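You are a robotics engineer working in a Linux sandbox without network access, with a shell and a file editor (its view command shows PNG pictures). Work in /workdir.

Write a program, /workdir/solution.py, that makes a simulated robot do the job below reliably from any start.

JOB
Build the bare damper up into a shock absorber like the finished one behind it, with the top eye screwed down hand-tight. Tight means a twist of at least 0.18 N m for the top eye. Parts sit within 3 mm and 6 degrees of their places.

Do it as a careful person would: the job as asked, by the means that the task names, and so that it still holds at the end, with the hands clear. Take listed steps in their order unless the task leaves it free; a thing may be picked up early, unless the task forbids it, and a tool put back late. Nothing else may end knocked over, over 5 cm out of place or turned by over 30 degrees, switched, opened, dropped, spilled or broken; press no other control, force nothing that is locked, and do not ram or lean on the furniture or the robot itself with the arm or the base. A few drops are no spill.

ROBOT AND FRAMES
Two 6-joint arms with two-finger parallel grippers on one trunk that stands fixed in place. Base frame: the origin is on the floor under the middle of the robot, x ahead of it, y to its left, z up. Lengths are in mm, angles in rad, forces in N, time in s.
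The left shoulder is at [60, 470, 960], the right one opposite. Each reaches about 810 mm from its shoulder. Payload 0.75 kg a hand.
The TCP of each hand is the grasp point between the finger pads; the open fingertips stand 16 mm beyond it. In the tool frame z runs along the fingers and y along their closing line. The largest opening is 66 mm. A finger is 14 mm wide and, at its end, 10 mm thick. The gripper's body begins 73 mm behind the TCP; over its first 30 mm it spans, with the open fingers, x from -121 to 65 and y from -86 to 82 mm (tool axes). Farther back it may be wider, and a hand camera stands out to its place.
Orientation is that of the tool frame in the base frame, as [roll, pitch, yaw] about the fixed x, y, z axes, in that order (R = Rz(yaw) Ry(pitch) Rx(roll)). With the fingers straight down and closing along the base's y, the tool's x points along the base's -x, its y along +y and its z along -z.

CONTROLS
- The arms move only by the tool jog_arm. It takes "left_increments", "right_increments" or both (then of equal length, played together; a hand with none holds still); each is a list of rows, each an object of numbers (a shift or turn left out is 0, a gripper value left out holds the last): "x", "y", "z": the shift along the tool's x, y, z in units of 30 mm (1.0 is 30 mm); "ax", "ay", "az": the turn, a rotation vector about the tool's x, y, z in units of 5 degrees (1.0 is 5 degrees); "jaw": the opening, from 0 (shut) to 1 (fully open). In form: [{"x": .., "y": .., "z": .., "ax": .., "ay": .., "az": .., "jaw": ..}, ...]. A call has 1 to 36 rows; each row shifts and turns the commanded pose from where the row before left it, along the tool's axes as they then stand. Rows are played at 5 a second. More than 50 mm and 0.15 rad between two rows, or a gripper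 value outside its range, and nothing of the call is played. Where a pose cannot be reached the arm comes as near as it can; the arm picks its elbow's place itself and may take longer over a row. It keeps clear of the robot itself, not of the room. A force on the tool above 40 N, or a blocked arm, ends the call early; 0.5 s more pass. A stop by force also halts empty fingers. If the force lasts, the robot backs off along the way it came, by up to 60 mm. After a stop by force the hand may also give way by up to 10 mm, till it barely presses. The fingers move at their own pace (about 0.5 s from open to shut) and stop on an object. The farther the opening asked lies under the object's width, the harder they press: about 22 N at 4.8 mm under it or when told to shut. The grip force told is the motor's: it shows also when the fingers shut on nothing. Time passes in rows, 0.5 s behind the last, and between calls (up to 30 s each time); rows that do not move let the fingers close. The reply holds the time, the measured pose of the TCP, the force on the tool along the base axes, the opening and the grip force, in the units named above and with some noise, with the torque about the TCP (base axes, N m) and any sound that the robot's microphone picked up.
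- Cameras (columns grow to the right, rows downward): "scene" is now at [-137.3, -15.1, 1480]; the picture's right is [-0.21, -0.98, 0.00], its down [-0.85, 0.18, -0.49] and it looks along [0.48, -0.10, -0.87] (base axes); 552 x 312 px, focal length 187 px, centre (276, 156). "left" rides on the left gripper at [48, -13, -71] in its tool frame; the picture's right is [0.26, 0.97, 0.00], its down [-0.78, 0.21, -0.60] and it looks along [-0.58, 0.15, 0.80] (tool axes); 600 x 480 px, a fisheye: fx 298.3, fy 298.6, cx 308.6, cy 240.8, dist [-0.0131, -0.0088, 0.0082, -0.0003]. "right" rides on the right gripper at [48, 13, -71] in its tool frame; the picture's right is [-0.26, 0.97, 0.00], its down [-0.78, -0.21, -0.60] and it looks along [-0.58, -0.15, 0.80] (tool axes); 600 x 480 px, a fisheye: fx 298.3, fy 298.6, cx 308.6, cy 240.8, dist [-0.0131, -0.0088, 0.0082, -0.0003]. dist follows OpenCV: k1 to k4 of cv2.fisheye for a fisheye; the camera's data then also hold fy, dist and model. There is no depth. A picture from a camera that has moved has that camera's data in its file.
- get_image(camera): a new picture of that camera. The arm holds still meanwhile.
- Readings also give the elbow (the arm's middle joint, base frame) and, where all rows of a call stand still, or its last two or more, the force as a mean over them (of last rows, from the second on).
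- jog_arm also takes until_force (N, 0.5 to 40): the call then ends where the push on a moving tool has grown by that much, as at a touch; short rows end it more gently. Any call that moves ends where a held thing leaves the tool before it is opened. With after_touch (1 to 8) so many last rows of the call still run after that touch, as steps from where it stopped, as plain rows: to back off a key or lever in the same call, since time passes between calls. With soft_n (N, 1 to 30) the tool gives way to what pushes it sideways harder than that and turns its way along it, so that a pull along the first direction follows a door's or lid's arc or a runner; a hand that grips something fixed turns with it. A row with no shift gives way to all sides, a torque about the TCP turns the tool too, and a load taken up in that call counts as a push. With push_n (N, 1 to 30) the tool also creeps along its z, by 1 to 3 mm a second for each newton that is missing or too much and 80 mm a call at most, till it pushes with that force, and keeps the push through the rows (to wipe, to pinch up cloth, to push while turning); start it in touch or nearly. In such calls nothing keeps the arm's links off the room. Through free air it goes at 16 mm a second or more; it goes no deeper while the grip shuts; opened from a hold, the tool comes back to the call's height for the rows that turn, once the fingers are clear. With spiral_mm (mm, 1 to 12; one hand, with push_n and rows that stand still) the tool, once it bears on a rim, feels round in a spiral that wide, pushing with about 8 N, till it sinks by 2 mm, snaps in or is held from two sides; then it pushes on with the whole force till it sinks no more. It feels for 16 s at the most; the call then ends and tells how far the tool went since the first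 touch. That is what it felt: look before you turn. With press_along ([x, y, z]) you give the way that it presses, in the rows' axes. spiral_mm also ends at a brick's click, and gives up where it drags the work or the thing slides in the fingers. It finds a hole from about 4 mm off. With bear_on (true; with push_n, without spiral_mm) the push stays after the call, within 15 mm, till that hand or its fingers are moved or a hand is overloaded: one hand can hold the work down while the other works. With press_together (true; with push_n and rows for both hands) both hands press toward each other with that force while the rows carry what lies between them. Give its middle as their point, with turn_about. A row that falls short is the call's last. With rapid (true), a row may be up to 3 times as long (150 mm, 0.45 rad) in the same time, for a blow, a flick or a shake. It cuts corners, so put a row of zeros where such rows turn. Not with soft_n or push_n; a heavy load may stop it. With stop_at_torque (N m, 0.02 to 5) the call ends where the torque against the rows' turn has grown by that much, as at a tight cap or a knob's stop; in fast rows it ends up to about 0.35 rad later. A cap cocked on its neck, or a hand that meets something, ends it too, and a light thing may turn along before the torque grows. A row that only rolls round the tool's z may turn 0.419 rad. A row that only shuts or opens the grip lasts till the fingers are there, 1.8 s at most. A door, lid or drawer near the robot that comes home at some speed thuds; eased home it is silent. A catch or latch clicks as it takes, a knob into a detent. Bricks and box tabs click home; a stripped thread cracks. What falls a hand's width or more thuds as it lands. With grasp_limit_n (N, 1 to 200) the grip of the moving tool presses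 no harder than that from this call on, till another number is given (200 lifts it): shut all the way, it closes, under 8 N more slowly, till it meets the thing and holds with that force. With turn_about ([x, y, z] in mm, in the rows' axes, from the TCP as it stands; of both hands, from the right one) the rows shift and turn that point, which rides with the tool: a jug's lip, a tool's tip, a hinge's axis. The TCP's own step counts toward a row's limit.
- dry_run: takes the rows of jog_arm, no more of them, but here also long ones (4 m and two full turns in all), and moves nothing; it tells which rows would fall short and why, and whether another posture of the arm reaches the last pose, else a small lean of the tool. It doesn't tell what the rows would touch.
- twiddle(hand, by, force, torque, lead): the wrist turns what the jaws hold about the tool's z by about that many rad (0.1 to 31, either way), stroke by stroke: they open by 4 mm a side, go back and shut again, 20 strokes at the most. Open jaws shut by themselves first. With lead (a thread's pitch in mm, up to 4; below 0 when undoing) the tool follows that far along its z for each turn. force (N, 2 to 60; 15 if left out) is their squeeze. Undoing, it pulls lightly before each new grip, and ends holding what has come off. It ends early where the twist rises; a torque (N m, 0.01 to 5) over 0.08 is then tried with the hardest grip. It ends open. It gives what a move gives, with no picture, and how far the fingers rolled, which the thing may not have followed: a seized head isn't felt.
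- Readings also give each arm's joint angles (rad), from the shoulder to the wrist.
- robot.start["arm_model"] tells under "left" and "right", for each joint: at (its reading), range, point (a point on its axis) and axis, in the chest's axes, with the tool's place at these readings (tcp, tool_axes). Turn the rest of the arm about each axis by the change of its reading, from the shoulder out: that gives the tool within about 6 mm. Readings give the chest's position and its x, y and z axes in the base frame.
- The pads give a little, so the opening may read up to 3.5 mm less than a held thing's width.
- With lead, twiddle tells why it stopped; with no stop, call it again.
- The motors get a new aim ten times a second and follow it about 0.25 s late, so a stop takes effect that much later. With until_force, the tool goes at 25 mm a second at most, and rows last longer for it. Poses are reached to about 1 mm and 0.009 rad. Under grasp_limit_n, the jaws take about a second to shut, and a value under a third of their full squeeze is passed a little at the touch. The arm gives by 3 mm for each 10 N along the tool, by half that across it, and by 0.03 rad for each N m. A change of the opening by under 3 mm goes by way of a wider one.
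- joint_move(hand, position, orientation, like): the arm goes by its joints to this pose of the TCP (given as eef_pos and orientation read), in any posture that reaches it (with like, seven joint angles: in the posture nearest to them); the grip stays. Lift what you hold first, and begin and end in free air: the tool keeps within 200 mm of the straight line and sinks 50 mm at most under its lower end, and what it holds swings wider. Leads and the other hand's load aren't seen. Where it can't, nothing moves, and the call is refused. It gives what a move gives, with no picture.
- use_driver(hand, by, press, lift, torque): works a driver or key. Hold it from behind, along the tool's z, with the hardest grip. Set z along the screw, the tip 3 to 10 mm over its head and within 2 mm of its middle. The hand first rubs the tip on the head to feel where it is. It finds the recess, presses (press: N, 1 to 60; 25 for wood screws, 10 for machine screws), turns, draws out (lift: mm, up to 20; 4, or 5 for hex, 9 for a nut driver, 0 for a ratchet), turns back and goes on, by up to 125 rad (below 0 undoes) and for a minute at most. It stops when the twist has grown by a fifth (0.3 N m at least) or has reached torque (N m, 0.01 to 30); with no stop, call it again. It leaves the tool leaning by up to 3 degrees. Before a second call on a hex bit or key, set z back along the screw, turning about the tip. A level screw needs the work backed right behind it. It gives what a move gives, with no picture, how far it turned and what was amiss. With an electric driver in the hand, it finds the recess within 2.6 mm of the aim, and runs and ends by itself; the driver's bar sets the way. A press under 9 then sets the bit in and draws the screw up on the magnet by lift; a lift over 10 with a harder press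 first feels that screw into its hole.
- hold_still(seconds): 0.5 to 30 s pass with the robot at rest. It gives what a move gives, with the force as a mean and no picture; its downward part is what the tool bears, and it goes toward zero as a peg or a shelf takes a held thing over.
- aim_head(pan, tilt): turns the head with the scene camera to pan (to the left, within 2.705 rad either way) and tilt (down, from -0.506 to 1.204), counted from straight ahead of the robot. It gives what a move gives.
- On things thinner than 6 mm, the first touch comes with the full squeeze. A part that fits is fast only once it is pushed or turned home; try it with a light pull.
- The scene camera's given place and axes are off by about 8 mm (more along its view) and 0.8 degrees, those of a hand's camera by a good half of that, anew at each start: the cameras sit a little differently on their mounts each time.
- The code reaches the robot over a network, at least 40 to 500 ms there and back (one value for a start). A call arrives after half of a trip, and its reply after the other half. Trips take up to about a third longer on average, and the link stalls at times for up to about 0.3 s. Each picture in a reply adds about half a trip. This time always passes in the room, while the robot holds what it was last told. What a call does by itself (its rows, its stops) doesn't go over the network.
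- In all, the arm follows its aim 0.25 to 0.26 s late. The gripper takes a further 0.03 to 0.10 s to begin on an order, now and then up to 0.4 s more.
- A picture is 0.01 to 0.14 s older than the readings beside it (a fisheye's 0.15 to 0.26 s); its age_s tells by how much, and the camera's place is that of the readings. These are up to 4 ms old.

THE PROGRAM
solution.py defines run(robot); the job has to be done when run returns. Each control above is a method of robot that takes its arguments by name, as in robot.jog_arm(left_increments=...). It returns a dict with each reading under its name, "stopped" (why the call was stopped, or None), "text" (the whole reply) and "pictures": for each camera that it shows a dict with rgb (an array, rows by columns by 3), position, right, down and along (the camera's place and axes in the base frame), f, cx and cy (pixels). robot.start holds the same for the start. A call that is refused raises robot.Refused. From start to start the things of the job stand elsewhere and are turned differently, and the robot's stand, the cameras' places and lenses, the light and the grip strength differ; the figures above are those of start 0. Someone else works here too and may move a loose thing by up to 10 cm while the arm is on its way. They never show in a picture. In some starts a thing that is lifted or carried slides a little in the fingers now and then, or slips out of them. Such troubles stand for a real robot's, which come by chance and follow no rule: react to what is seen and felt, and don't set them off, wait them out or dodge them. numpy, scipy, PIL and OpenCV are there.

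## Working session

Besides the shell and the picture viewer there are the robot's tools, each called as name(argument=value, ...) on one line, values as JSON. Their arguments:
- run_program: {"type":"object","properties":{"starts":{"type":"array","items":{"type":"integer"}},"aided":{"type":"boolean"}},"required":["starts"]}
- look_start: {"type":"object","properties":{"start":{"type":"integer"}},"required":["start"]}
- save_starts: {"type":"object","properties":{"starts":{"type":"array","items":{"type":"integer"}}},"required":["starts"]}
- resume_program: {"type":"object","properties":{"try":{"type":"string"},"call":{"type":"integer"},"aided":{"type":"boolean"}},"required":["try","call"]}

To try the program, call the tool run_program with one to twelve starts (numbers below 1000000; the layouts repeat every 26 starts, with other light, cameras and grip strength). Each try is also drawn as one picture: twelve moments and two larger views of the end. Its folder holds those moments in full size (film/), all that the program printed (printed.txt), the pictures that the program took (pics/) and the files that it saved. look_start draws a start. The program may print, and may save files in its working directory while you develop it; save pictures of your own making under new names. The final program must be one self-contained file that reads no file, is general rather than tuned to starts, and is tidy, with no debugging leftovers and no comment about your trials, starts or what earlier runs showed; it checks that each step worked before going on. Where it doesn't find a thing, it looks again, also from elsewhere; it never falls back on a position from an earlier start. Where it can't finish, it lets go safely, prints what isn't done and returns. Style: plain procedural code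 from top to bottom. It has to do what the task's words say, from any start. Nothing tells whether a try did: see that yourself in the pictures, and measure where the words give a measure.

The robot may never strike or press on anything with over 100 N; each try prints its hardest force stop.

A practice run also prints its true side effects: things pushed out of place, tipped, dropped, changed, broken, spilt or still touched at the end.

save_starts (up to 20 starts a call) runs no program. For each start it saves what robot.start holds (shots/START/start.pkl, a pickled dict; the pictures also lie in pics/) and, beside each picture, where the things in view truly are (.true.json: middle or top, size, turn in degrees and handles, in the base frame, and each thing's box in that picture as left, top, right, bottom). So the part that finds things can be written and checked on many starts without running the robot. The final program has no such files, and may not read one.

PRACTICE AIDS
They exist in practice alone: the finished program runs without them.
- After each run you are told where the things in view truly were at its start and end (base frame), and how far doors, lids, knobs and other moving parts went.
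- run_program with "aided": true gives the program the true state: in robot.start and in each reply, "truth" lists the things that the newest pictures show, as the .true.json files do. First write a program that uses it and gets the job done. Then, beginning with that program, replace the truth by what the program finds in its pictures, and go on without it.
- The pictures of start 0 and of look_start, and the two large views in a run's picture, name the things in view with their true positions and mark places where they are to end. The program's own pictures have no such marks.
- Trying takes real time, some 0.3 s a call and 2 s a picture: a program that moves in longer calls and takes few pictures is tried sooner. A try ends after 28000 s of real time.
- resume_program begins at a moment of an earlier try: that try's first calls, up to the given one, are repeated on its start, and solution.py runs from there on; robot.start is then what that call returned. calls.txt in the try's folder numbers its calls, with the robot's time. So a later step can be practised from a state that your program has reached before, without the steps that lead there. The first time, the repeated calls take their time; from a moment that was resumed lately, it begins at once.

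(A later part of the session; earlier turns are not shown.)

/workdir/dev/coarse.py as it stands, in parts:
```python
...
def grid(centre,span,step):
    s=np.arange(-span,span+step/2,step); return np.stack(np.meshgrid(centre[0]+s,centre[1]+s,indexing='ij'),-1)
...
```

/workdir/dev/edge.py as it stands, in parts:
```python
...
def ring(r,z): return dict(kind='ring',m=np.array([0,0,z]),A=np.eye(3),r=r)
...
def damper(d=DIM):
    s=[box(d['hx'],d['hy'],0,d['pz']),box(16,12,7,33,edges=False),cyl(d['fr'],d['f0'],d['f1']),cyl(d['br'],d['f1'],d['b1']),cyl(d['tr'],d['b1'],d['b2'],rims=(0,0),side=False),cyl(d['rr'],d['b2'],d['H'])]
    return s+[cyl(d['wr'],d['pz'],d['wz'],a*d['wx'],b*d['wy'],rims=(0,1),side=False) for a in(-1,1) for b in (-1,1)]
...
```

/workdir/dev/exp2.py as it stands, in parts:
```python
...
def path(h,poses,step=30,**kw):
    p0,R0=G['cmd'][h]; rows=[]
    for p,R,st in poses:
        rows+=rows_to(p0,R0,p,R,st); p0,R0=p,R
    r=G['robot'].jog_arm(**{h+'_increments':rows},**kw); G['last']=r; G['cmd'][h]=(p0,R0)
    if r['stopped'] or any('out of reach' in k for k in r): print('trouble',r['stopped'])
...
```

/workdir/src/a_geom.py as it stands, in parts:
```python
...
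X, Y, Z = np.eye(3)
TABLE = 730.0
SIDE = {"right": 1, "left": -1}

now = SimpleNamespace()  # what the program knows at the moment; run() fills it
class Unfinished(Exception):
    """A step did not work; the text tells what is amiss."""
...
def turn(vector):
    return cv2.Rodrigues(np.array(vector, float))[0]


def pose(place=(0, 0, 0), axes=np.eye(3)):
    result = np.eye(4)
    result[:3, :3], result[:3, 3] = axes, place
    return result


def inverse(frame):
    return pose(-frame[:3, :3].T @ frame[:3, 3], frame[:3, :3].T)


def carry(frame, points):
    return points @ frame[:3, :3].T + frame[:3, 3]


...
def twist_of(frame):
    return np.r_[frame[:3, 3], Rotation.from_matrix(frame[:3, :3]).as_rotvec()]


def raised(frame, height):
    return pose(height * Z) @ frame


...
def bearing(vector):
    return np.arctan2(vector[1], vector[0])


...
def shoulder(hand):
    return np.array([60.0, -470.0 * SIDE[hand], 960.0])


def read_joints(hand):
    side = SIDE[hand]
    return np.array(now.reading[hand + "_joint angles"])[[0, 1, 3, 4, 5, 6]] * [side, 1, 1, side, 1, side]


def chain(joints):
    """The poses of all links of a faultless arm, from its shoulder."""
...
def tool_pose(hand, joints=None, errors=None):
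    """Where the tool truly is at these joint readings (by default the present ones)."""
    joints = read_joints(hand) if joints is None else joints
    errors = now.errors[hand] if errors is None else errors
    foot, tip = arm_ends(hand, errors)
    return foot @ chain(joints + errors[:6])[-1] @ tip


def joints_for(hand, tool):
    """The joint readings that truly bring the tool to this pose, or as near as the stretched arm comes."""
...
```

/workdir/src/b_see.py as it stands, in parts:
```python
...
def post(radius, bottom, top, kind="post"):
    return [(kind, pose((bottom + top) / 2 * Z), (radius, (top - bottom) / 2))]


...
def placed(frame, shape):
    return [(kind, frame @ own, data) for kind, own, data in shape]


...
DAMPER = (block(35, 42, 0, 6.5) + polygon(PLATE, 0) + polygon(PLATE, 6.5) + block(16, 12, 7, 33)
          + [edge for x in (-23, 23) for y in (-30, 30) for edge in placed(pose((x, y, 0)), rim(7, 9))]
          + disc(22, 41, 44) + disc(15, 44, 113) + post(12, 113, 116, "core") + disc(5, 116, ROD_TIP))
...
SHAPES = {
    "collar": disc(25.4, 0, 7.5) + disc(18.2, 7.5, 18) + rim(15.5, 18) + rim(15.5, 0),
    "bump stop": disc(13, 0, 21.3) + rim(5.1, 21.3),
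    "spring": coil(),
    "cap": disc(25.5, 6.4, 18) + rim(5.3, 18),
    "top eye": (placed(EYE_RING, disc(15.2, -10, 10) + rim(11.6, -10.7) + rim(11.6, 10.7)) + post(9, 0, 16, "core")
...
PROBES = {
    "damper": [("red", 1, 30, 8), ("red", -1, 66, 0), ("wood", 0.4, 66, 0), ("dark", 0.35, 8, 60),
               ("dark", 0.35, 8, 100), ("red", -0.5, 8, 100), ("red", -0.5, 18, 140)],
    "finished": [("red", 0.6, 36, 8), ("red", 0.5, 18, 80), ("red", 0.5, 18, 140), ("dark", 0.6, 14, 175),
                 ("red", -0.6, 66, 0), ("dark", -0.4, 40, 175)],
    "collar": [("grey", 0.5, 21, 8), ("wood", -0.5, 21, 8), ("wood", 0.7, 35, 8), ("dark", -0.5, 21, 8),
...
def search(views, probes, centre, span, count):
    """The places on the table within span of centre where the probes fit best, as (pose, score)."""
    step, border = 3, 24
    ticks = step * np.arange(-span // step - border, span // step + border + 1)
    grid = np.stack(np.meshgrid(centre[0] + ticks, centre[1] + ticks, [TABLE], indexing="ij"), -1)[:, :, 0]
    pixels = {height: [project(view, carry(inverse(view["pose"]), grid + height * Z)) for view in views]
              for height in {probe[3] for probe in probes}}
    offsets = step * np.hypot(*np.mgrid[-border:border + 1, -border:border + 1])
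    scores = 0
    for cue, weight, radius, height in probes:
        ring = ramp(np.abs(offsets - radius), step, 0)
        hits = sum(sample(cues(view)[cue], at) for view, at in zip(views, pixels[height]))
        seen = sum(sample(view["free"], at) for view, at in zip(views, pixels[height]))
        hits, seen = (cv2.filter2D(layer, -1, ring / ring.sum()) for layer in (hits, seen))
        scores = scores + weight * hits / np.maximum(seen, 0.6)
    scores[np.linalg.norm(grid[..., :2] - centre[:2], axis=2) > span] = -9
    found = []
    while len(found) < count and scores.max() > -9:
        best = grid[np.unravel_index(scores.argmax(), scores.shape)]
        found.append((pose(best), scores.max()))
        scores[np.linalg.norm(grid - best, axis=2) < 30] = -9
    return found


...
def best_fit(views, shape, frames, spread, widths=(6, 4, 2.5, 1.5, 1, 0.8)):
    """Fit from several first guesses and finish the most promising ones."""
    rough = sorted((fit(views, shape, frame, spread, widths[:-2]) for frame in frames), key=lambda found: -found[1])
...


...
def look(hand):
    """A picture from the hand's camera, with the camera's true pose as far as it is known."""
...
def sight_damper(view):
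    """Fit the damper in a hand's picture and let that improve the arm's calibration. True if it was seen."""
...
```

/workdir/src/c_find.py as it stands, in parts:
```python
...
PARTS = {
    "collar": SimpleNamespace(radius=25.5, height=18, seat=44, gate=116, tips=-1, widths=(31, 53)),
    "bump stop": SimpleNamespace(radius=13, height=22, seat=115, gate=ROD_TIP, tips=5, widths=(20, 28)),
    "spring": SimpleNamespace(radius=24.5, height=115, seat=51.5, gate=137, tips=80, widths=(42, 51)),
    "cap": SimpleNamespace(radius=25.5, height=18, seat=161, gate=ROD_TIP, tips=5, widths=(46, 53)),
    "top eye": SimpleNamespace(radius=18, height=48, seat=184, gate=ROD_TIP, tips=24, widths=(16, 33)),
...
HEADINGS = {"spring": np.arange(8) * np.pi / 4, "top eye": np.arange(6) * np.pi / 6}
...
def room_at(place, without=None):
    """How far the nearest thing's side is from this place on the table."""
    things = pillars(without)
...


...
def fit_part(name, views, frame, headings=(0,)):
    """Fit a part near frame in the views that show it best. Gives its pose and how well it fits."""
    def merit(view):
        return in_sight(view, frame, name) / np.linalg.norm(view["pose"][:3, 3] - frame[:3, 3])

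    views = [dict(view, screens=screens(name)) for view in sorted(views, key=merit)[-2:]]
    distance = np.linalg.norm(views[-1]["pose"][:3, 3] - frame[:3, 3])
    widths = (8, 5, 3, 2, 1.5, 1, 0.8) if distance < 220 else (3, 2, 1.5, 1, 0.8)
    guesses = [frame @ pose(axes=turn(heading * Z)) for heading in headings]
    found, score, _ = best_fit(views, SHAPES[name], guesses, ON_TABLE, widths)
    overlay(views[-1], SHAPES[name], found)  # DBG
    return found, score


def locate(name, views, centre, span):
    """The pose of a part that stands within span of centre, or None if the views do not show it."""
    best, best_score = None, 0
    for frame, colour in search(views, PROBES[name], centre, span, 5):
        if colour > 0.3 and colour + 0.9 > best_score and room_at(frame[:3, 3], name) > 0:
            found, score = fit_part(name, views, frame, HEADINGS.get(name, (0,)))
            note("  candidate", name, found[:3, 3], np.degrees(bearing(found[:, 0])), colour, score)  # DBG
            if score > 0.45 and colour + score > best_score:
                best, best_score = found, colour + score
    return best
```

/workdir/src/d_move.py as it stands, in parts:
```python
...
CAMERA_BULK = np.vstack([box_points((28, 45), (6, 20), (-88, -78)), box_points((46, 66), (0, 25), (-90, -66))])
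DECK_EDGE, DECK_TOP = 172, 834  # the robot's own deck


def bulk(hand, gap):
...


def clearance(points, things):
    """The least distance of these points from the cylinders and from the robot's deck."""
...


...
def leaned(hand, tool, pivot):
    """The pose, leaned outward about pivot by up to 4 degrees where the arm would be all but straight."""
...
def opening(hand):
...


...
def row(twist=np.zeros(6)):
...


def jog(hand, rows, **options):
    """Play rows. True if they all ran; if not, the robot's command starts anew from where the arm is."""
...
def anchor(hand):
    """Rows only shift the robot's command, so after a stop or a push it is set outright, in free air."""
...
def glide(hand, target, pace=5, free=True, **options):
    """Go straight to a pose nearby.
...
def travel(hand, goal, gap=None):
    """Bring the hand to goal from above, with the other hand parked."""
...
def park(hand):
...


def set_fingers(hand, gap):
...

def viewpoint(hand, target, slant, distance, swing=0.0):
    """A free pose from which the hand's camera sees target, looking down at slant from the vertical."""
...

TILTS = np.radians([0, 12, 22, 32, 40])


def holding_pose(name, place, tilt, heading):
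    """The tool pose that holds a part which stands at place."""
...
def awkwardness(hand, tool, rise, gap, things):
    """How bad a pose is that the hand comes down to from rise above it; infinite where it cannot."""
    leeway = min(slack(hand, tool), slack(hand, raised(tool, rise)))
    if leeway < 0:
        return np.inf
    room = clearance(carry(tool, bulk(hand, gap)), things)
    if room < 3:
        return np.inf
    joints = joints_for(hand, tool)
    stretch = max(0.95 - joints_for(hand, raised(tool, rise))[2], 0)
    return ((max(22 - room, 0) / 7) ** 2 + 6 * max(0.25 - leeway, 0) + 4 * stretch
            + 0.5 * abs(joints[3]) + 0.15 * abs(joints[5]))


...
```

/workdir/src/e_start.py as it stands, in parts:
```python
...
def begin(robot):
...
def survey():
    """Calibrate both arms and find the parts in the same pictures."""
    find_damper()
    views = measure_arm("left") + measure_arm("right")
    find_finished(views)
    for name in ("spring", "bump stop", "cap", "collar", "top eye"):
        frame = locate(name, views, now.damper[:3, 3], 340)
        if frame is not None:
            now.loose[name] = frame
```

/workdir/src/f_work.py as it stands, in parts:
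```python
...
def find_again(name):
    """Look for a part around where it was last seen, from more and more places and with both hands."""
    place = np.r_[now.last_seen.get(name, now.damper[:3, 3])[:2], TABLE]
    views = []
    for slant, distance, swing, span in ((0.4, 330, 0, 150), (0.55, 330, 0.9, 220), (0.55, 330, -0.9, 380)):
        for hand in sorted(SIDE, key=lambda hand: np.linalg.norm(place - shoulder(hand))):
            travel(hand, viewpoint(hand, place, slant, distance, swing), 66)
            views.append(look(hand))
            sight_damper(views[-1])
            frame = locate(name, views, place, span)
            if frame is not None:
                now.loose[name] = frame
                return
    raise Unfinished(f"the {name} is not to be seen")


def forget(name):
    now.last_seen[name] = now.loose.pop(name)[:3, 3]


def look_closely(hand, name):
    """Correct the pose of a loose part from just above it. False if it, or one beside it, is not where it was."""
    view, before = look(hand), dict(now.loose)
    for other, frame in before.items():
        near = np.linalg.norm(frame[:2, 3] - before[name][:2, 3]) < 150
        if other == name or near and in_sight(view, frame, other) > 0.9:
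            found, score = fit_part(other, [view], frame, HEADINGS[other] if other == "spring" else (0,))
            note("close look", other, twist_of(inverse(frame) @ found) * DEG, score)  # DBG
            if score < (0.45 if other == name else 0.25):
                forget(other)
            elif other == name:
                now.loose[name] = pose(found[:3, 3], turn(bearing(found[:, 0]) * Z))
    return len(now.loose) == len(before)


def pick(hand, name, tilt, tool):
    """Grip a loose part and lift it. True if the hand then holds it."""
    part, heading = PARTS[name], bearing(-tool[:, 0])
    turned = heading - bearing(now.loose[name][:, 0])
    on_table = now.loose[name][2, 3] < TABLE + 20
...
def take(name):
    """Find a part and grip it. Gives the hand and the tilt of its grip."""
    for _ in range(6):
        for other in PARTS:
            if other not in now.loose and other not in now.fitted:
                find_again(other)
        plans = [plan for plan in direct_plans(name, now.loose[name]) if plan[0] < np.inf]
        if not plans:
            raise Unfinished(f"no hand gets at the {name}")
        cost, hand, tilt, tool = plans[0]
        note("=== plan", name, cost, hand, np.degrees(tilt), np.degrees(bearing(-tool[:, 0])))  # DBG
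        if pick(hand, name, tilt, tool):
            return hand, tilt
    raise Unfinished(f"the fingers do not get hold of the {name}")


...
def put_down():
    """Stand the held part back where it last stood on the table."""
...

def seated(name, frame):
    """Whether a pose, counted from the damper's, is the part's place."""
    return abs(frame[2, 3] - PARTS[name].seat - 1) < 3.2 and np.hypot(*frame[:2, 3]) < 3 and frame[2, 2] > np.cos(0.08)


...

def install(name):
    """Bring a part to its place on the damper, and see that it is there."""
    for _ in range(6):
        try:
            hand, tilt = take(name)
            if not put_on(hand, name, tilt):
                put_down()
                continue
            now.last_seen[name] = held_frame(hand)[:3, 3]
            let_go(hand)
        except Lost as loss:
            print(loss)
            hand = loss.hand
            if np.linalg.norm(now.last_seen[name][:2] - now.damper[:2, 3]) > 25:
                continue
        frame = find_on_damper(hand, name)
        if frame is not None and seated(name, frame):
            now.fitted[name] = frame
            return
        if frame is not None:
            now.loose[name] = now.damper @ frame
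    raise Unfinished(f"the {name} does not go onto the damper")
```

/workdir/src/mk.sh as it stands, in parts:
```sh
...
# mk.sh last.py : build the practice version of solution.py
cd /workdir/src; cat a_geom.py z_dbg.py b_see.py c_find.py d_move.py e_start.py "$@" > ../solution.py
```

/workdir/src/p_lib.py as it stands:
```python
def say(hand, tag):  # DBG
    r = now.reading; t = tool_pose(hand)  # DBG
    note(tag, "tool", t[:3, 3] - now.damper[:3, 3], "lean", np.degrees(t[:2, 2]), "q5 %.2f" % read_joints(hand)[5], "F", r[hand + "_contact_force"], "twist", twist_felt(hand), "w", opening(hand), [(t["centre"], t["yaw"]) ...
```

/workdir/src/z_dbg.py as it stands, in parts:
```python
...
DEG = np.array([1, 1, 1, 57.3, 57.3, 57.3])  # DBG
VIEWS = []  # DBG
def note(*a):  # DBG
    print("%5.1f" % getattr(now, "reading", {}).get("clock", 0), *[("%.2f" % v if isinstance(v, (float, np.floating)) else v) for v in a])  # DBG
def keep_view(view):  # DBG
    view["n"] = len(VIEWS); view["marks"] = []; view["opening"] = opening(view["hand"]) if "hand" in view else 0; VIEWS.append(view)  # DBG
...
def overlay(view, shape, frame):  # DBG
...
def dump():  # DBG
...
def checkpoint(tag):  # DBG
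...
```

View /tmp/m.png

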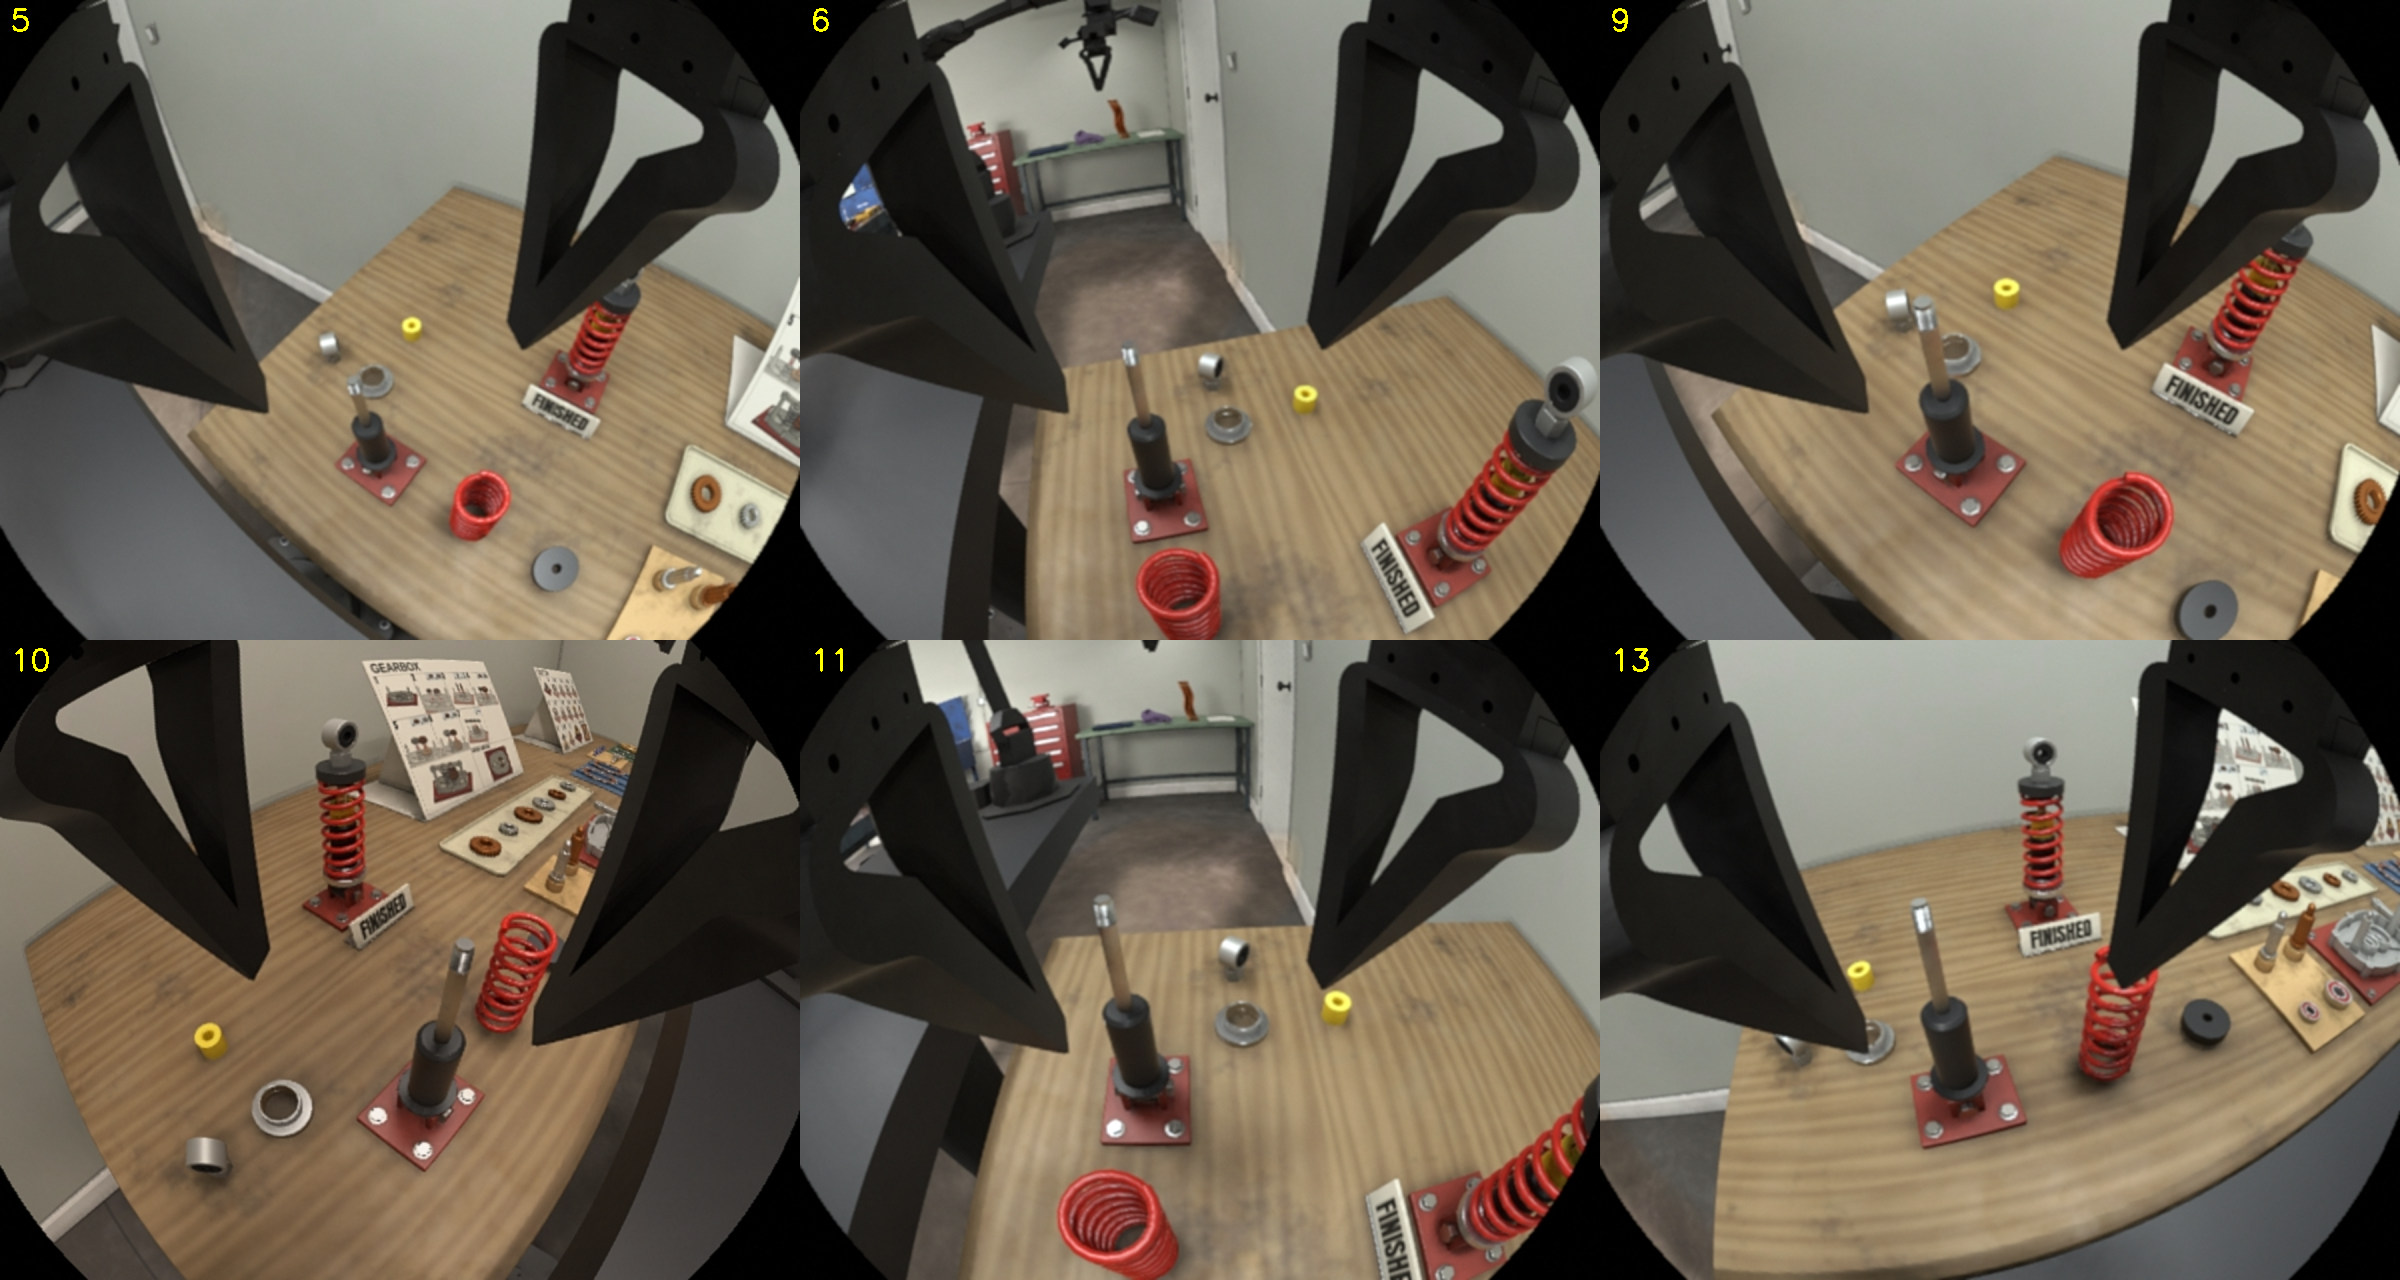

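```bash
cd /workdir/src
python3 - <<'E'
s=open('c_find.py').read()
s=s.replace('''    overlay(views[-1], SHAPES[name], found)  # DBG
    return found, score
''','''    overlay(views[-1], SHAPES[name], found)  # DBG
    return found, score - 0.04 * max(abs(found[2, 3] - TABLE) - 2.5, 0)
''')
a=s.index("def locate(")
s=s[:a]+'''def forget(name):
    now.last_seen[name] = now.loose.pop(name)[:3, 3]


def locate(name, views, centre, span):
    """Find a part that stands within span of centre. True if the views show it."""
    best, best_merit, mistaken = None, 0, []
    for frame, colour in search(views, PROBES[name], centre, span, 6):
        rivals = [other for other, at in now.loose.items() if np.linalg.norm(at[:2, 3] - frame[:2, 3]) < 25]
        if colour > 0.3 and colour / 2 + 0.85 > best_merit and (rivals or room_at(frame[:3, 3]) > 0):
            found, score = fit_part(name, views, frame, HEADINGS.get(name, (0,)))
            note("  candidate", name, found[:3, 3], np.degrees(bearing(found[:, 0])), colour, score)  # DBG
            if score > 0.45 and colour / 2 + score > best_merit:
                if all(score > fit_part(other, views, now.loose[other])[1] for other in rivals):
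                    best, best_merit, mistaken = found, colour / 2 + score, rivals
    for other in mistaken:
        forget(other)
    if best is not None:
        now.loose[name] = pose([*best[:2, 3], TABLE], turn(bearing(best[:, 0]) * Z))
    return best is not None


'''
open('c_find.py','w').write(s)
s=open('e_start.py').read()
s=s.replace('''        frame = locate(name, views, now.damper[:3, 3], 340)
        if frame is not None:
            now.loose[name] = frame
''','''        locate(name, views, now.damper[:3, 3], 340)
''')
open('e_start.py','w').write(s)
s=open('f_work.py').read()
s=s.replace('''            frame = locate(name, views, place, span)
            if frame is not None:
                now.loose[name] = frame
                return
''','''            if locate(name, views, place, span):
                return
''')
s=s.replace('''def forget(name):
    now.last_seen[name] = now.loose.pop(name)[:3, 3]


''','')
s=s.replace('''        for other in PARTS:
            if other not in now.loose and other not in now.fitted:
                find_again(other)
''','''        for other in 2 * list(PARTS):
            if other not in now.loose and other not in now.fitted:
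                find_again(other)
''')
a=s.index("def seated("); b=s.index("def install(")
s=s[:a]+'''def seated(frame, height):
    """Whether a pose, counted from the damper's, is upright on its axis at this height."""
    return abs(frame[2, 3] - height - 0.7) < 3 and np.hypot(*frame[:2, 3]) < 3.5 and frame[2, 2] > np.cos(0.08)


def find_on_damper(hand, name, height):
    """Look at the damper from the side for a part that should be at this height.

    Gives its pose counted from the damper's, or None if it is not on it.
    """
    part, best, best_score = PARTS[name], None, 0.45
    upright = [now.damper @ pose(height * Z, turn(heading * Z)) for heading in HEADINGS.get(name, (0,))]
    higher = [raised(frame, rise) for frame in upright for rise in np.arange(9, part.gate - height + 6, 9)]
    for swing in (0, 0.7, -0.7):
        now.fitted[name] = pose(height * Z)
        travel(hand, viewpoint(hand, now.damper[:3, 3] + (height / 2 + 50) * Z, 0.85, 200, swing), 66)
        del now.fitted[name]
        view = look(hand)
        view["screens"] = placed(upright[0], post(part.radius + 1, 0, part.height, "core"))
        sight_damper(view)
        view["screens"] = placed(now.damper, DAMPER)
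        for guesses, tilt, handicap in ((upright, 0.02, 0), (higher, 0.1, 0.03)):
            found, score, _ = best_fit([view], SHAPES[name], guesses, np.diag([1, 1, 4, tilt, tilt, 0.25]))
            note("seat", name, twist_of(inverse(now.damper) @ found) * DEG, score)  # DBG
            if guesses is upright: overlay(view, SHAPES[name], found)  # DBG
            if score - handicap > best_score:
                best, best_score = inverse(now.damper) @ found, score - handicap
        if best_score > 0.52 and seated(best, height):
            break
    return best


'''+s[b:]
s=s.replace('''        frame = find_on_damper(hand, name)
        if frame is not None and seated(name, frame):''','''        frame = find_on_damper(hand, name, PARTS[name].seat)
        if frame is not None and seated(frame, PARTS[name].seat):''')
open('f_work.py','w').write(s)
s=open('d_move.py').read()
s=s.replace('''    room = clearance(carry(tool, bulk(hand, gap)), things)
    if room < 3:
        return np.inf
    joints = joints_for(hand, tool)
''','''    points = carry(tool, bulk(hand, gap))
    room = clearance(points, things)
    if room < 3:
        return np.inf
    strayed = (np.linalg.norm(points[:, :2] - now.damper[:2, 3], axis=1) * (points[:, 2] < TABLE + 105)).max()
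    joints = joints_for(hand, tool)
''').replace('''            + 0.5 * abs(joints[3]) + 0.15 * abs(joints[5]))''','''            + max(strayed - WORK_AREA, 0) / 20 + 0.5 * abs(joints[3]) + 0.15 * abs(joints[5]))''')
s=s.replace('''TILTS = np.radians([0, 12, 22, 32, 40])
''','''TILTS = np.radians([0, 12, 22, 32, 40])
WORK_AREA = 320  # farther from the damper other things may stand, so the hand rather stays high there
''')
open('d_move.py','w').write(s)
E
cat > g_screw.py <<'E'
# ---------------------------------------------------------------- screwing the top eye down

EYE_HOME = PARTS["cap"].seat + PARTS["cap"].height
TIGHT = 0.42  # N m beyond the wrist's own friction: well over the 0.18 asked, as the reading is rough
STROKE_END = 1.6  # the wrist's angle where a stroke ends


def around_eye(hand, heading, rise=0):
    """The tool pose with the fingers upright on either side of the top eye's ring."""
    foot = now.damper[:3, 3] + (EYE_HOME + 3 + rise) * Z
    return leaned(hand, holding_pose("top eye", foot, 0, heading), foot + 32 * Z)


def roll(hand, angle, step, sink=0, **options):
    """Turn the wrist alone, while the hand sinks a little. True if it went all the way."""
    start = now.command[hand]
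    lower = start + joints_for(hand, raised(tool_pose(hand), -sink)) - read_joints(hand)
    postures = np.linspace(lower, lower + [0, 0, 0, 0, 0, angle], int(abs(angle) / step) + 2)
    frames = [chain(joints)[-1] for joints in (start, *postures[1:])]
    now.command[hand] = postures[-1]
    rows = [row(twist_of(inverse(first) @ second)) for first, second in zip(frames, frames[1:])]
    return jog(hand, rows + [row()] * 3, **options)


def twist_felt(hand):
    """The torque against the wrist's turning clockwise, its own friction included."""
    return -np.array(now.reading[hand + "_torque"]) @ chain(read_joints(hand))[-1][:3, 2]


def tighten(hand, friction):
    """Turn on by small steps. True once the twist is that of a tight eye."""
    for step in range(16):
        roll(hand, 0.05, 0.06)
        note("  tighten", read_joints(hand)[5], twist_felt(hand), friction, opening(hand))  # DBG
        if twist_felt(hand) - friction > TIGHT:
            return True
        if step > 3 and twist_felt(hand) - friction < 0.1:
            break
    return False


def grip_eye(hand):
    """Lower the open fingers round the top eye and shut them on its flat sides. True if they hold it so."""
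    for _ in range(3):
        if now.adrift[hand]:
            glide(hand, raised(tool_pose(hand), 12), free=False)
            anchor(hand)
        heading = bearing(-tool_pose(hand)[:, 0])
        miss = tool_pose(hand)[:3, 3] - around_eye(hand, heading)[:3, 3]
        if np.hypot(*miss[:2]) > 2.5 or abs(miss[2]) > 5:
            glide(hand, around_eye(hand, heading, 10))
            glide(hand, around_eye(hand, heading), 3)
        set_fingers(hand, 0)
        say(hand, "shut")  # DBG
        width = opening(hand)
        if 16 < width < 25:
            return True
        set_fingers(hand, 56)
        if width < 16:
            break
        roll(hand, -np.sign(read_joints(hand)[5]) * np.pi / 2, 0.4)
    return False


def turn_eye(hand, way, strokes):
    """Turn the top eye by half turns, down (way 1) or up (way -1), and lift the hand off it.

    Gives the number of strokes after which it was tight, or 0.
    """
    eye = now.damper @ now.fitted["top eye"]
    heading = min(bearing(eye[:, 0]) + np.array([0, np.pi]),
                  key=lambda heading: abs(joints_for(hand, around_eye(hand, heading))[5] + way))
    travel(hand, around_eye(hand, heading, 35), 56)
    roll(hand, -0.1, 0.2)
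    roll(hand, 0.1, 0.06)
    friction, tight_after = max(twist_felt(hand), 0.08), 0
    note("friction", twist_felt(hand))  # DBG
    for stroke in range(1, strokes + 1):
        if not grip_eye(hand):
            break
        angle = way * STROKE_END - read_joints(hand)[5]
        if way > 0:
            ran = roll(hand, angle, 0.15, sink=2 if stroke == 1 else 0.6, stop_at_torque=0.22)
            say(hand, "turn")  # DBG
            if (not ran or twist_felt(hand) - friction > 0.2) and tighten(hand, friction):
                tight_after = stroke
        else:
            roll(hand, angle, 0.15, sink=-0.6)
        set_fingers(hand, 56)
        if tight_after:
            break
        if way * read_joints(hand)[5] > 0.3:
            roll(hand, -way * np.pi, 0.4)
    glide(hand, raised(tool_pose(hand), 45), 12, free=False)
    return tight_after


def screw_down():
    """Screw the top eye down till it is tight, and see that it then sits on the cap."""
    hand = min(SIDE, key=lambda hand: np.linalg.norm(now.damper[:3, 3] - shoulder(hand) - now.errors[hand][6:9]))
    for _ in range(3):
        strokes = turn_eye(hand, 1, 16)
        frame = find_on_damper(hand, "top eye", EYE_HOME)
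        if frame is None:
            install("top eye")
            continue
        now.fitted["top eye"] = frame
        if strokes and seated(frame, EYE_HOME):
            return
        if strokes:
            print("The top eye is stuck before it is down; it is undone and started anew.")
            turn_eye(hand, -1, strokes + 1)
    raise Unfinished("the top eye does not get tight on the cap")


E
cat > h_run.py <<'E'
# ---------------------------------------------------------------- the job

def clear_hands():
    """Put down what is still held, and take both hands away from the work."""
    try:
        if now.held:
            put_down()
    except (Unfinished, now.robot.Refused) as trouble:
        print("The part in the hand was not put back:", trouble)
    for hand in SIDE:
        if now.damper is not None and not now.held:
            park(hand)


def run(robot):
    begin(robot)
    to_do = [f"fit the {name}" for name in PARTS] + ["screw the top eye down"]
    try:
        survey()
        for name in PARTS:
            checkpoint(name)  # DBG
            install(name)
            to_do.pop(0)
        checkpoint("screw")  # DBG
        screw_down()
        print("The shock absorber is built and its top eye is tight.")
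    except (Unfinished, robot.Refused) as trouble:
        print(f"Stopped, as {trouble}. Not done: {', '.join(to_do)}.")
    finally:  # DBG
        dump()  # DBG
    clear_hands()
E
./mk.sh f_work.py g_screw.py p_lib.py h_run.py
cat > ../dev/load.py <<'E'
import pickle, re, sys, json, numpy as np, glob, os
SRC='/workdir/src/'
def code(extra=('f_work.py','g_screw.py')):
    g={}
    exec(''.join(open(SRC+f).read() for f in ('a_geom.py','z_dbg.py','b_see.py','c_find.py','d_move.py','e_start.py')+tuple(extra)),g); return g
def views(g,run):
    V=pickle.load(open(f'/workdir/runs/{run}/views.pkl','rb')); cv2=g['cv2']
    for v in V:
        v['soft']=cv2.GaussianBlur(16*np.sqrt(v['rgb'].astype(np.float32)+8),(0,0),0.6)
        v['free']=g['clear_of_fingers'](v,v['mount'],v['opening']) if v.get('hand') else np.ones(v['rgb'].shape[:2],np.float32)
        v['screens']=[]
    return V
def truth(start):
    out={}
    for f in glob.glob(f'/workdir/shots/{start%26}/**/*.true.json',recursive=True):
        d=json.load(open(f))
        for t in (d if isinstance(d,list) else d.get('things',[])): out[t['name']]=t
    return out
E
cat > ../dev/t13.py <<'E'
from load import *
import time
g=code(); now=g['now']; g['note']=lambda *a:None
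N={'collar':'spring collar','bump stop':'yellow bump stop','spring':'red shock spring','cap':'black spring cap','top eye':'top eye'}
for run in sys.argv[1:]:
    if not os.path.exists(f'/workdir/runs/{run}/state_collar.pkl'): continue
    V=views(g,run); st=pickle.load(open(f'/workdir/runs/{run}/state_collar.pkl','rb'))[1]; vars(now).update(st); now.loose={}; now.last_seen={}
    W=[v for v in V if v.get('hand')][:8]; T=truth(int(run.split('start')[1])); t=time.time(); log=[]
    g['note']=lambda *a: log.append(a)
    for n in ("spring","bump stop","cap","collar","top eye"): g['locate'](n,W,now.damper[:3,3],340)
    print(run,'%.1fs'%(time.time()-t),{n:(np.round(np.linalg.norm(now.loose[n][:2,3]-T[N[n]]['centre'][:2])) if n in now.loose and N[n] in T else n in now.loose) for n in N})
    for n in N:
        print('   ',n,[(round(float(a[4]),2),round(float(a[5]),2)) for a in log if a[1]==n])
E
cd ../dev; python3 t13.py $(ls ../runs | tail -16)
```

```text
011_start2 4.6s {'collar': np.float64(10.0), 'bump stop': np.float64(15.0), 'spring': np.float64(13.0), 'cap': np.float64(14.0), 'top eye': np.float64(12.0)}
    collar [(1.06, 0.7), (0.94, 0.24)]
    bump stop [(0.88, 0.78)]
    spring [(1.27, 0.68)]
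    cap [(1.25, 0.73)]
    top eye [(1.0, 0.68), (0.83, 0.18)]
017_start10 4.3s {'collar': np.float64(16.0), 'bump stop': np.float64(6.0), 'spring': np.float64(13.0), 'cap': np.float64(14.0), 'top eye': np.float64(7.0)}
    collar [(1.03, 0.29), (0.65, 0.67), (0.43, 0.22), (0.41, 0.08), (0.4, 0.12), (0.4, 0.15)]
    bump stop [(0.83, 0.81)]
    spring [(1.22, 0.58), (0.7, 0.19)]
    cap [(1.27, 0.75)]
    top eye [(0.93, 0.65), (0.82, 0.2), (0.64, 0.27), (0.53, 0.33)]
018_start10 4.0s {'collar': False, 'bump stop': np.float64(6.0), 'spring': np.float64(14.0), 'cap': False, 'top eye': np.float64(8.0)}
    collar [(0.81, 0.09), (0.73, 0.05), (0.7, 0.0), (0.7, 0.04), (0.7, 0.0), (0.7, 0.0)]
    bump stop [(0.85, 0.79)]
    spring [(1.16, 0.65), (1.09, 0.65)]
    cap [(0.93, 0.05), (0.86, 0.06), (0.81, 0.19), (0.62, 0.12), (0.61, 0.2)]
    top eye [(1.02, 0.56), (0.7, 0.06), (0.7, 0.03), (0.7, 0.01), (0.7, 0.0), (0.7, 0.0)]
019_start10 5.3s {'collar': False, 'bump stop': np.float64(4.0), 'spring': np.float64(14.0), 'cap': False, 'top eye': np.float64(8.0)}
    collar [(0.76, 0.11), (0.7, 0.0), (0.7, 0.05), (0.7, 0.0), (0.69, 0.0), (0.68, 0.01)]
    bump stop [(0.86, 0.74)]
    spring [(1.1, 0.67), (1.02, 0.67), (0.78, 0.19)]
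    cap [(0.91, 0.05), (0.85, 0.05), (0.81, 0.22), (0.66, 0.15), (0.59, 0.17), (0.59, 0.08)]
    top eye [(1.01, 0.52), (0.7, 0.0), (0.7, 0.0), (0.7, 0.0), (0.7, 0.01), (0.7, 0.04)]
021_start4 3.1s {'collar': np.float64(13.0), 'bump stop': np.float64(16.0), 'spring': np.float64(14.0), 'cap': np.float64(14.0), 'top eye': np.float64(12.0)}
    collar [(1.09, 0.8)]
    bump stop [(0.62, 0.81)]
    spring [(1.24, 0.67)]
    cap [(1.25, 0.84)]
    top eye [(1.0, 0.67), (0.81, 0.36)]
022_start1 4.1s {'collar': np.float64(31.0), 'bump stop': np.float64(10.0), 'spring': np.float64(25.0), 'cap': np.float64(8.0), 'top eye': np.float64(19.0)}
    collar [(1.06, 0.74), (0.91, 0.28)]
    bump stop [(0.82, 0.82)]
    spring [(1.2, 0.72)]
    cap [(1.22, 0.83)]
    top eye [(0.96, 0.64), (0.78, 0.26)]
022_start7 3.9s {'collar': np.float64(3.0), 'bump stop': np.float64(4.0), 'spring': np.float64(6.0), 'cap': np.float64(7.0), 'top eye': np.float64(3.0)}
    collar [(0.98, 0.75)]
    bump stop [(0.89, 0.8)]
    spring [(1.27, 0.64)]
    cap [(0.83, 0.43), (0.74, 0.29), (0.71, 0.08), (0.71, 0.78), (0.7, 0.08), (0.7, 0.09)]
    top eye [(0.97, 0.64)]
```

```bash
cd /workdir/src; python3 - <<'E'
s=open('b_see.py').read()
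s=s.replace("    scores[np.linalg.norm(grid[..., :2] - centre[:2], axis=2) > span] = -9\n","    scores[(np.linalg.norm(grid[..., :2] - centre[:2], axis=2) > span) | (grid[..., 0] < DECK_EDGE + 15)] = -9\n")
open('b_see.py','w').write(s)
s=open('d_move.py').read()
s=s.replace("DECK_EDGE, DECK_TOP = 172, 834  # the robot's own deck\n","")
open('d_move.py','w').write(s)
s=open('a_geom.py').read()
s=s.replace("TABLE = 730.0\n","TABLE = 730.0\nDECK_EDGE, DECK_TOP = 172, 834  # the robot's own deck\n")
open('a_geom.py','w').write(s)
s=open('h_run.py').read()
s=s.replace("    clear_hands()\n","    clear_hands()\n    print(\"SUMMARY\", to_do, int(now.reading['clock']), \"\\n\" * 30)  # DBG\n") if False else s
open('h_run.py','w').write(s)
s=open('z_dbg.py').read()
s=s.replace('''for v in a])  # DBG
''','''for v in a], file=LOG, flush=True)  # DBG
''',1).replace("VIEWS = []  # DBG","VIEWS = []; LOG = open('log.txt', 'w') if __name__ != 'builtins' else None  # DBG")
open('z_dbg.py','w').write(s)
E
cat > b.sh <<'E'
#!/bin/bash
cd /workdir/src; ./mk.sh f_work.py g_screw.py p_lib.py h_run.py; python3 -c "import ast;ast.parse(open('/workdir/solution.py').read())"
E
chmod +x b.sh; ./b.sh
```

```text
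(no output)
```

run_program(starts=[7,0,13,16,22,25], aided=true)

```text
start 7: the program ran to its end; ended at 546 s after 182 calls; force stops 0; side effects: none; picture: runs/023_start7/film.png
truly, at the start (base frame, mm): spring collar middle [415.0, -23.0, 739.0], turned -84.0 degrees; yellow bump stop middle [509.0, -17.0, 741.0], turned 31.0 degrees; red shock spring middle [331.0, -225.0, 787.0], turned -141.0 degrees; black spring cap middle [328.0, -334.0, 739.0], turned 22.0 degrees; top eye middle [414.0, 50.0, 754.0], turned -130.0 degrees; silver gear shaft middle [370.0, -465.0, 777.0], turned 90.0 degrees
truly, at the end (base frame, mm): spring collar middle [330.0, -100.0, 783.0], turned -103.0 degrees; yellow bump stop middle [330.0, -100.0, 856.0], turned 36.0 degrees; red shock spring middle [330.0, -101.0, 839.0], turned -136.0 degrees; black spring cap middle [330.0, -100.0, 900.0], turned 52.0 degrees; top eye middle [330.0, -100.0, 933.0], turned -158.0 degrees; silver gear shaft middle [370.0, -465.0, 777.0], turned 90.0 degrees; brown gear shaft middle [370.0, -529.0, 777.0], turned 90.0 degrees; small red-sealed bearing middle [285.0, -465.0, 742.0], turned 90.0 degrees; shaft block middle [325.0, -497.0, 742.0], turned -90.0 degrees; large red-sealed bearing middle [285.0, -529.0, 744.0], turned 90.0 degrees; medium brown gear middle [495.0, -485.0, 740.0], turned -120.0 degrees; small silver gear middle [495.0, -570.0, 740.0], turned 70.0 degrees
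The shock absorber is built and its top eye is tight.

start 0: the program ran to its end; ended at 613 s after 214 calls; force stops 0; side effects: none; picture: runs/023_start0/film.png
truly, at the start (base frame, mm): spring collar middle [508.0, -10.0, 739.0], turned -177.0 degrees; yellow bump stop middle [397.0, -9.0, 741.0], turned 54.0 degrees; red shock spring middle [327.0, 158.0, 787.0], turned -143.0 degrees; black spring cap middle [264.0, 64.0, 739.0], turned -39.0 degrees; top eye middle [473.0, 217.0, 754.0], turned -169.0 degrees
truly, at the end (base frame, mm): spring collar middle [374.0, 92.0, 783.0], turned -142.0 degrees; yellow bump stop middle [375.0, 92.0, 856.0], turned 63.0 degrees; red shock spring middle [375.0, 92.0, 839.0], turned -155.0 degrees; black spring cap middle [375.0, 92.0, 900.0], turned -53.0 degrees; top eye middle [444.0, 231.0, 754.0], turned 162.0 degrees
Stopped, as the top eye does not go onto the damper. Not done: fit the top eye, screw the top eye down.

start 13: the program ran to its end; ended at 434 s after 157 calls; force stops 0; side effects: none; picture: runs/023_start13/film.png
truly, at the start (base frame, mm): spring collar middle [303.0, 128.0, 739.0], turned 25.0 degrees; yellow bump stop middle [246.0, 62.0, 741.0], turned -54.0 degrees; red shock spring middle [478.0, 170.0, 787.0], turned 155.0 degrees; black spring cap middle [349.0, 203.0, 739.0], turned -97.0 degrees; top eye middle [455.0, -71.0, 754.0], turned 56.0 degrees
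truly, at the end (base frame, mm): spring collar middle [411.0, 56.0, 783.0], turned 47.0 degrees; yellow bump stop middle [410.0, 57.0, 856.0], turned 50.0 degrees; red shock spring middle [411.0, 56.0, 839.0], turned 138.0 degrees; black spring cap middle [410.0, 56.0, 900.0], turned -110.0 degrees; top eye middle [486.0, -62.0, 741.0], turned -111.0 degrees
the spring has left the fingers
Stopped, as the fingers do not get hold of the top eye. Not done: fit the top eye, screw the top eye down.

start 16: the program ran to its end; ended at 832 s after 265 calls; force stops 0; side effects: none; picture: runs/023_start16/film.png
truly, at the start (base frame, mm): spring collar middle [408.0, -259.0, 739.0], turned -21.0 degrees; yellow bump stop middle [442.0, -92.0, 741.0], turned 54.0 degrees; red shock spring middle [406.0, -31.0, 787.0], turned -85.0 degrees; black spring cap middle [512.0, -190.0, 739.0], turned -133.0 degrees; top eye middle [600.0, -97.0, 754.0], turned 124.0 degrees
truly, at the end (base frame, mm): spring collar middle [330.0, -200.0, 783.0], turned 75.0 degrees; yellow bump stop middle [330.0, -200.0, 856.0], turned 4.0 degrees; red shock spring middle [330.0, -200.0, 839.0], turned -96.0 degrees; black spring cap middle [330.0, -200.0, 900.0], turned -122.0 degrees; top eye middle [330.0, -200.0, 933.0], turned 99.0 degrees; silver gear shaft middle [370.0, -565.0, 777.0], turned 90.0 degrees; brown gear shaft middle [370.0, -629.0, 777.0], turned 90.0 degrees; small red-sealed bearing middle [285.0, -565.0, 742.0], turned 90.0 degrees; shaft block middle [325.0, -597.0, 742.0], turned -90.0 degrees; large red-sealed bearing middle [285.0, -629.0, 744.0], turned 90.0 degrees; medium brown gear middle [495.0, -585.0, 740.0], turned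 -120.0 degrees
The shock absorber is built and its top eye is tight.

start 22: the program ran to its end; ended at 541 s after 186 calls; force stops 0; side effects: none; picture: runs/023_start22/film.png
truly, at the start (base frame, mm): spring collar middle [279.0, -17.0, 739.0], turned 75.0 degrees; yellow bump stop middle [469.0, -65.0, 741.0], turned 135.0 degrees; red shock spring middle [402.0, -7.0, 787.0], turned -93.0 degrees; black spring cap middle [316.0, -319.0, 739.0], turned -176.0 degrees; top eye middle [498.0, 34.0, 754.0], turned 100.0 degrees; silver gear shaft middle [370.0, -515.0, 777.0], turned 90.0 degrees; small red-sealed bearing middle [285.0, -515.0, 742.0], turned 90.0 degrees; brown gear shaft middle [370.0, -579.0, 777.0], turned 90.0 degrees
truly, at the end (base frame, mm): spring collar middle [330.0, -150.0, 783.0], turned 62.0 degrees; yellow bump stop middle [330.0, -150.0, 856.0], turned 101.0 degrees; red shock spring middle [329.0, -150.0, 839.0], turned -90.0 degrees; black spring cap middle [330.0, -150.0, 900.0], turned -151.0 degrees; top eye middle [330.0, -150.0, 933.0], turned 82.0 degrees; silver gear shaft middle [370.0, -515.0, 777.0], turned 90.0 degrees; brown gear shaft middle [370.0, -579.0, 777.0], turned 90.0 degrees; small red-sealed bearing middle [285.0, -515.0, 742.0], turned 90.0 degrees; shaft block middle [325.0, -547.0, 742.0], turned -90.0 degrees; large red-sealed bearing middle [285.0, -579.0, 744.0], turned 90.0 degrees; medium brown gear middle [495.0, -535.0, 740.0], turned -120.0 degrees
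The shock absorber is built and its top eye is tight.

start 25: the program ran to its end; ended at 706 s after 229 calls; force stops 0; side effects: none; picture: runs/023_start25/film.png
truly, at the start (base frame, mm): spring collar middle [349.0, -223.0, 739.0], turned 43.0 degrees; yellow bump stop middle [471.0, -155.0, 741.0], turned 156.0 degrees; red shock spring middle [563.0, -11.0, 787.0], turned -92.0 degrees; black spring cap middle [481.0, -259.0, 739.0], turned 104.0 degrees; top eye middle [391.0, 45.0, 754.0], turned -22.0 degrees; silver gear shaft middle [420.0, -465.0, 777.0], turned 90.0 degrees; brown gear shaft middle [420.0, -529.0, 777.0], turned 90.0 degrees; small red-sealed bearing middle [335.0, -465.0, 742.0], turned 90.0 degrees; shaft block middle [375.0, -497.0, 742.0], turned -90.0 degrees; large red-sealed bearing middle [335.0, -529.0, 744.0], turned 90.0 degrees; medium brown gear middle [545.0, -485.0, 740.0], turned -120.0 degrees
truly, at the end (base frame, mm): spring collar middle [380.0, -101.0, 783.0], turned 52.0 degrees; yellow bump stop middle [380.0, -100.0, 856.0], turned -167.0 degrees; red shock spring middle [381.0, -100.0, 839.0], turned -14.0 degrees; black spring cap middle [380.0, -100.0, 900.0], turned -3.0 degrees; top eye middle [380.0, -100.0, 933.0], turned -77.0 degrees; silver gear shaft middle [420.0, -465.0, 777.0], turned 90.0 degrees; brown gear shaft middle [420.0, -529.0, 777.0], turned 90.0 degrees; small red-sealed bearing middle [335.0, -465.0, 742.0], turned 90.0 degrees; large red-sealed bearing middle [335.0, -529.0, 744.0], turned 90.0 degrees; shaft block middle [375.0, -497.0, 742.0], turned -90.0 degrees; medium brown gear middle [545.0, -485.0, 740.0], turned -120.0 degrees; small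 silver gear middle [545.0, -570.0, 740.0], turned 70.0 degrees
The shock absorber is built and its top eye is tight.
```

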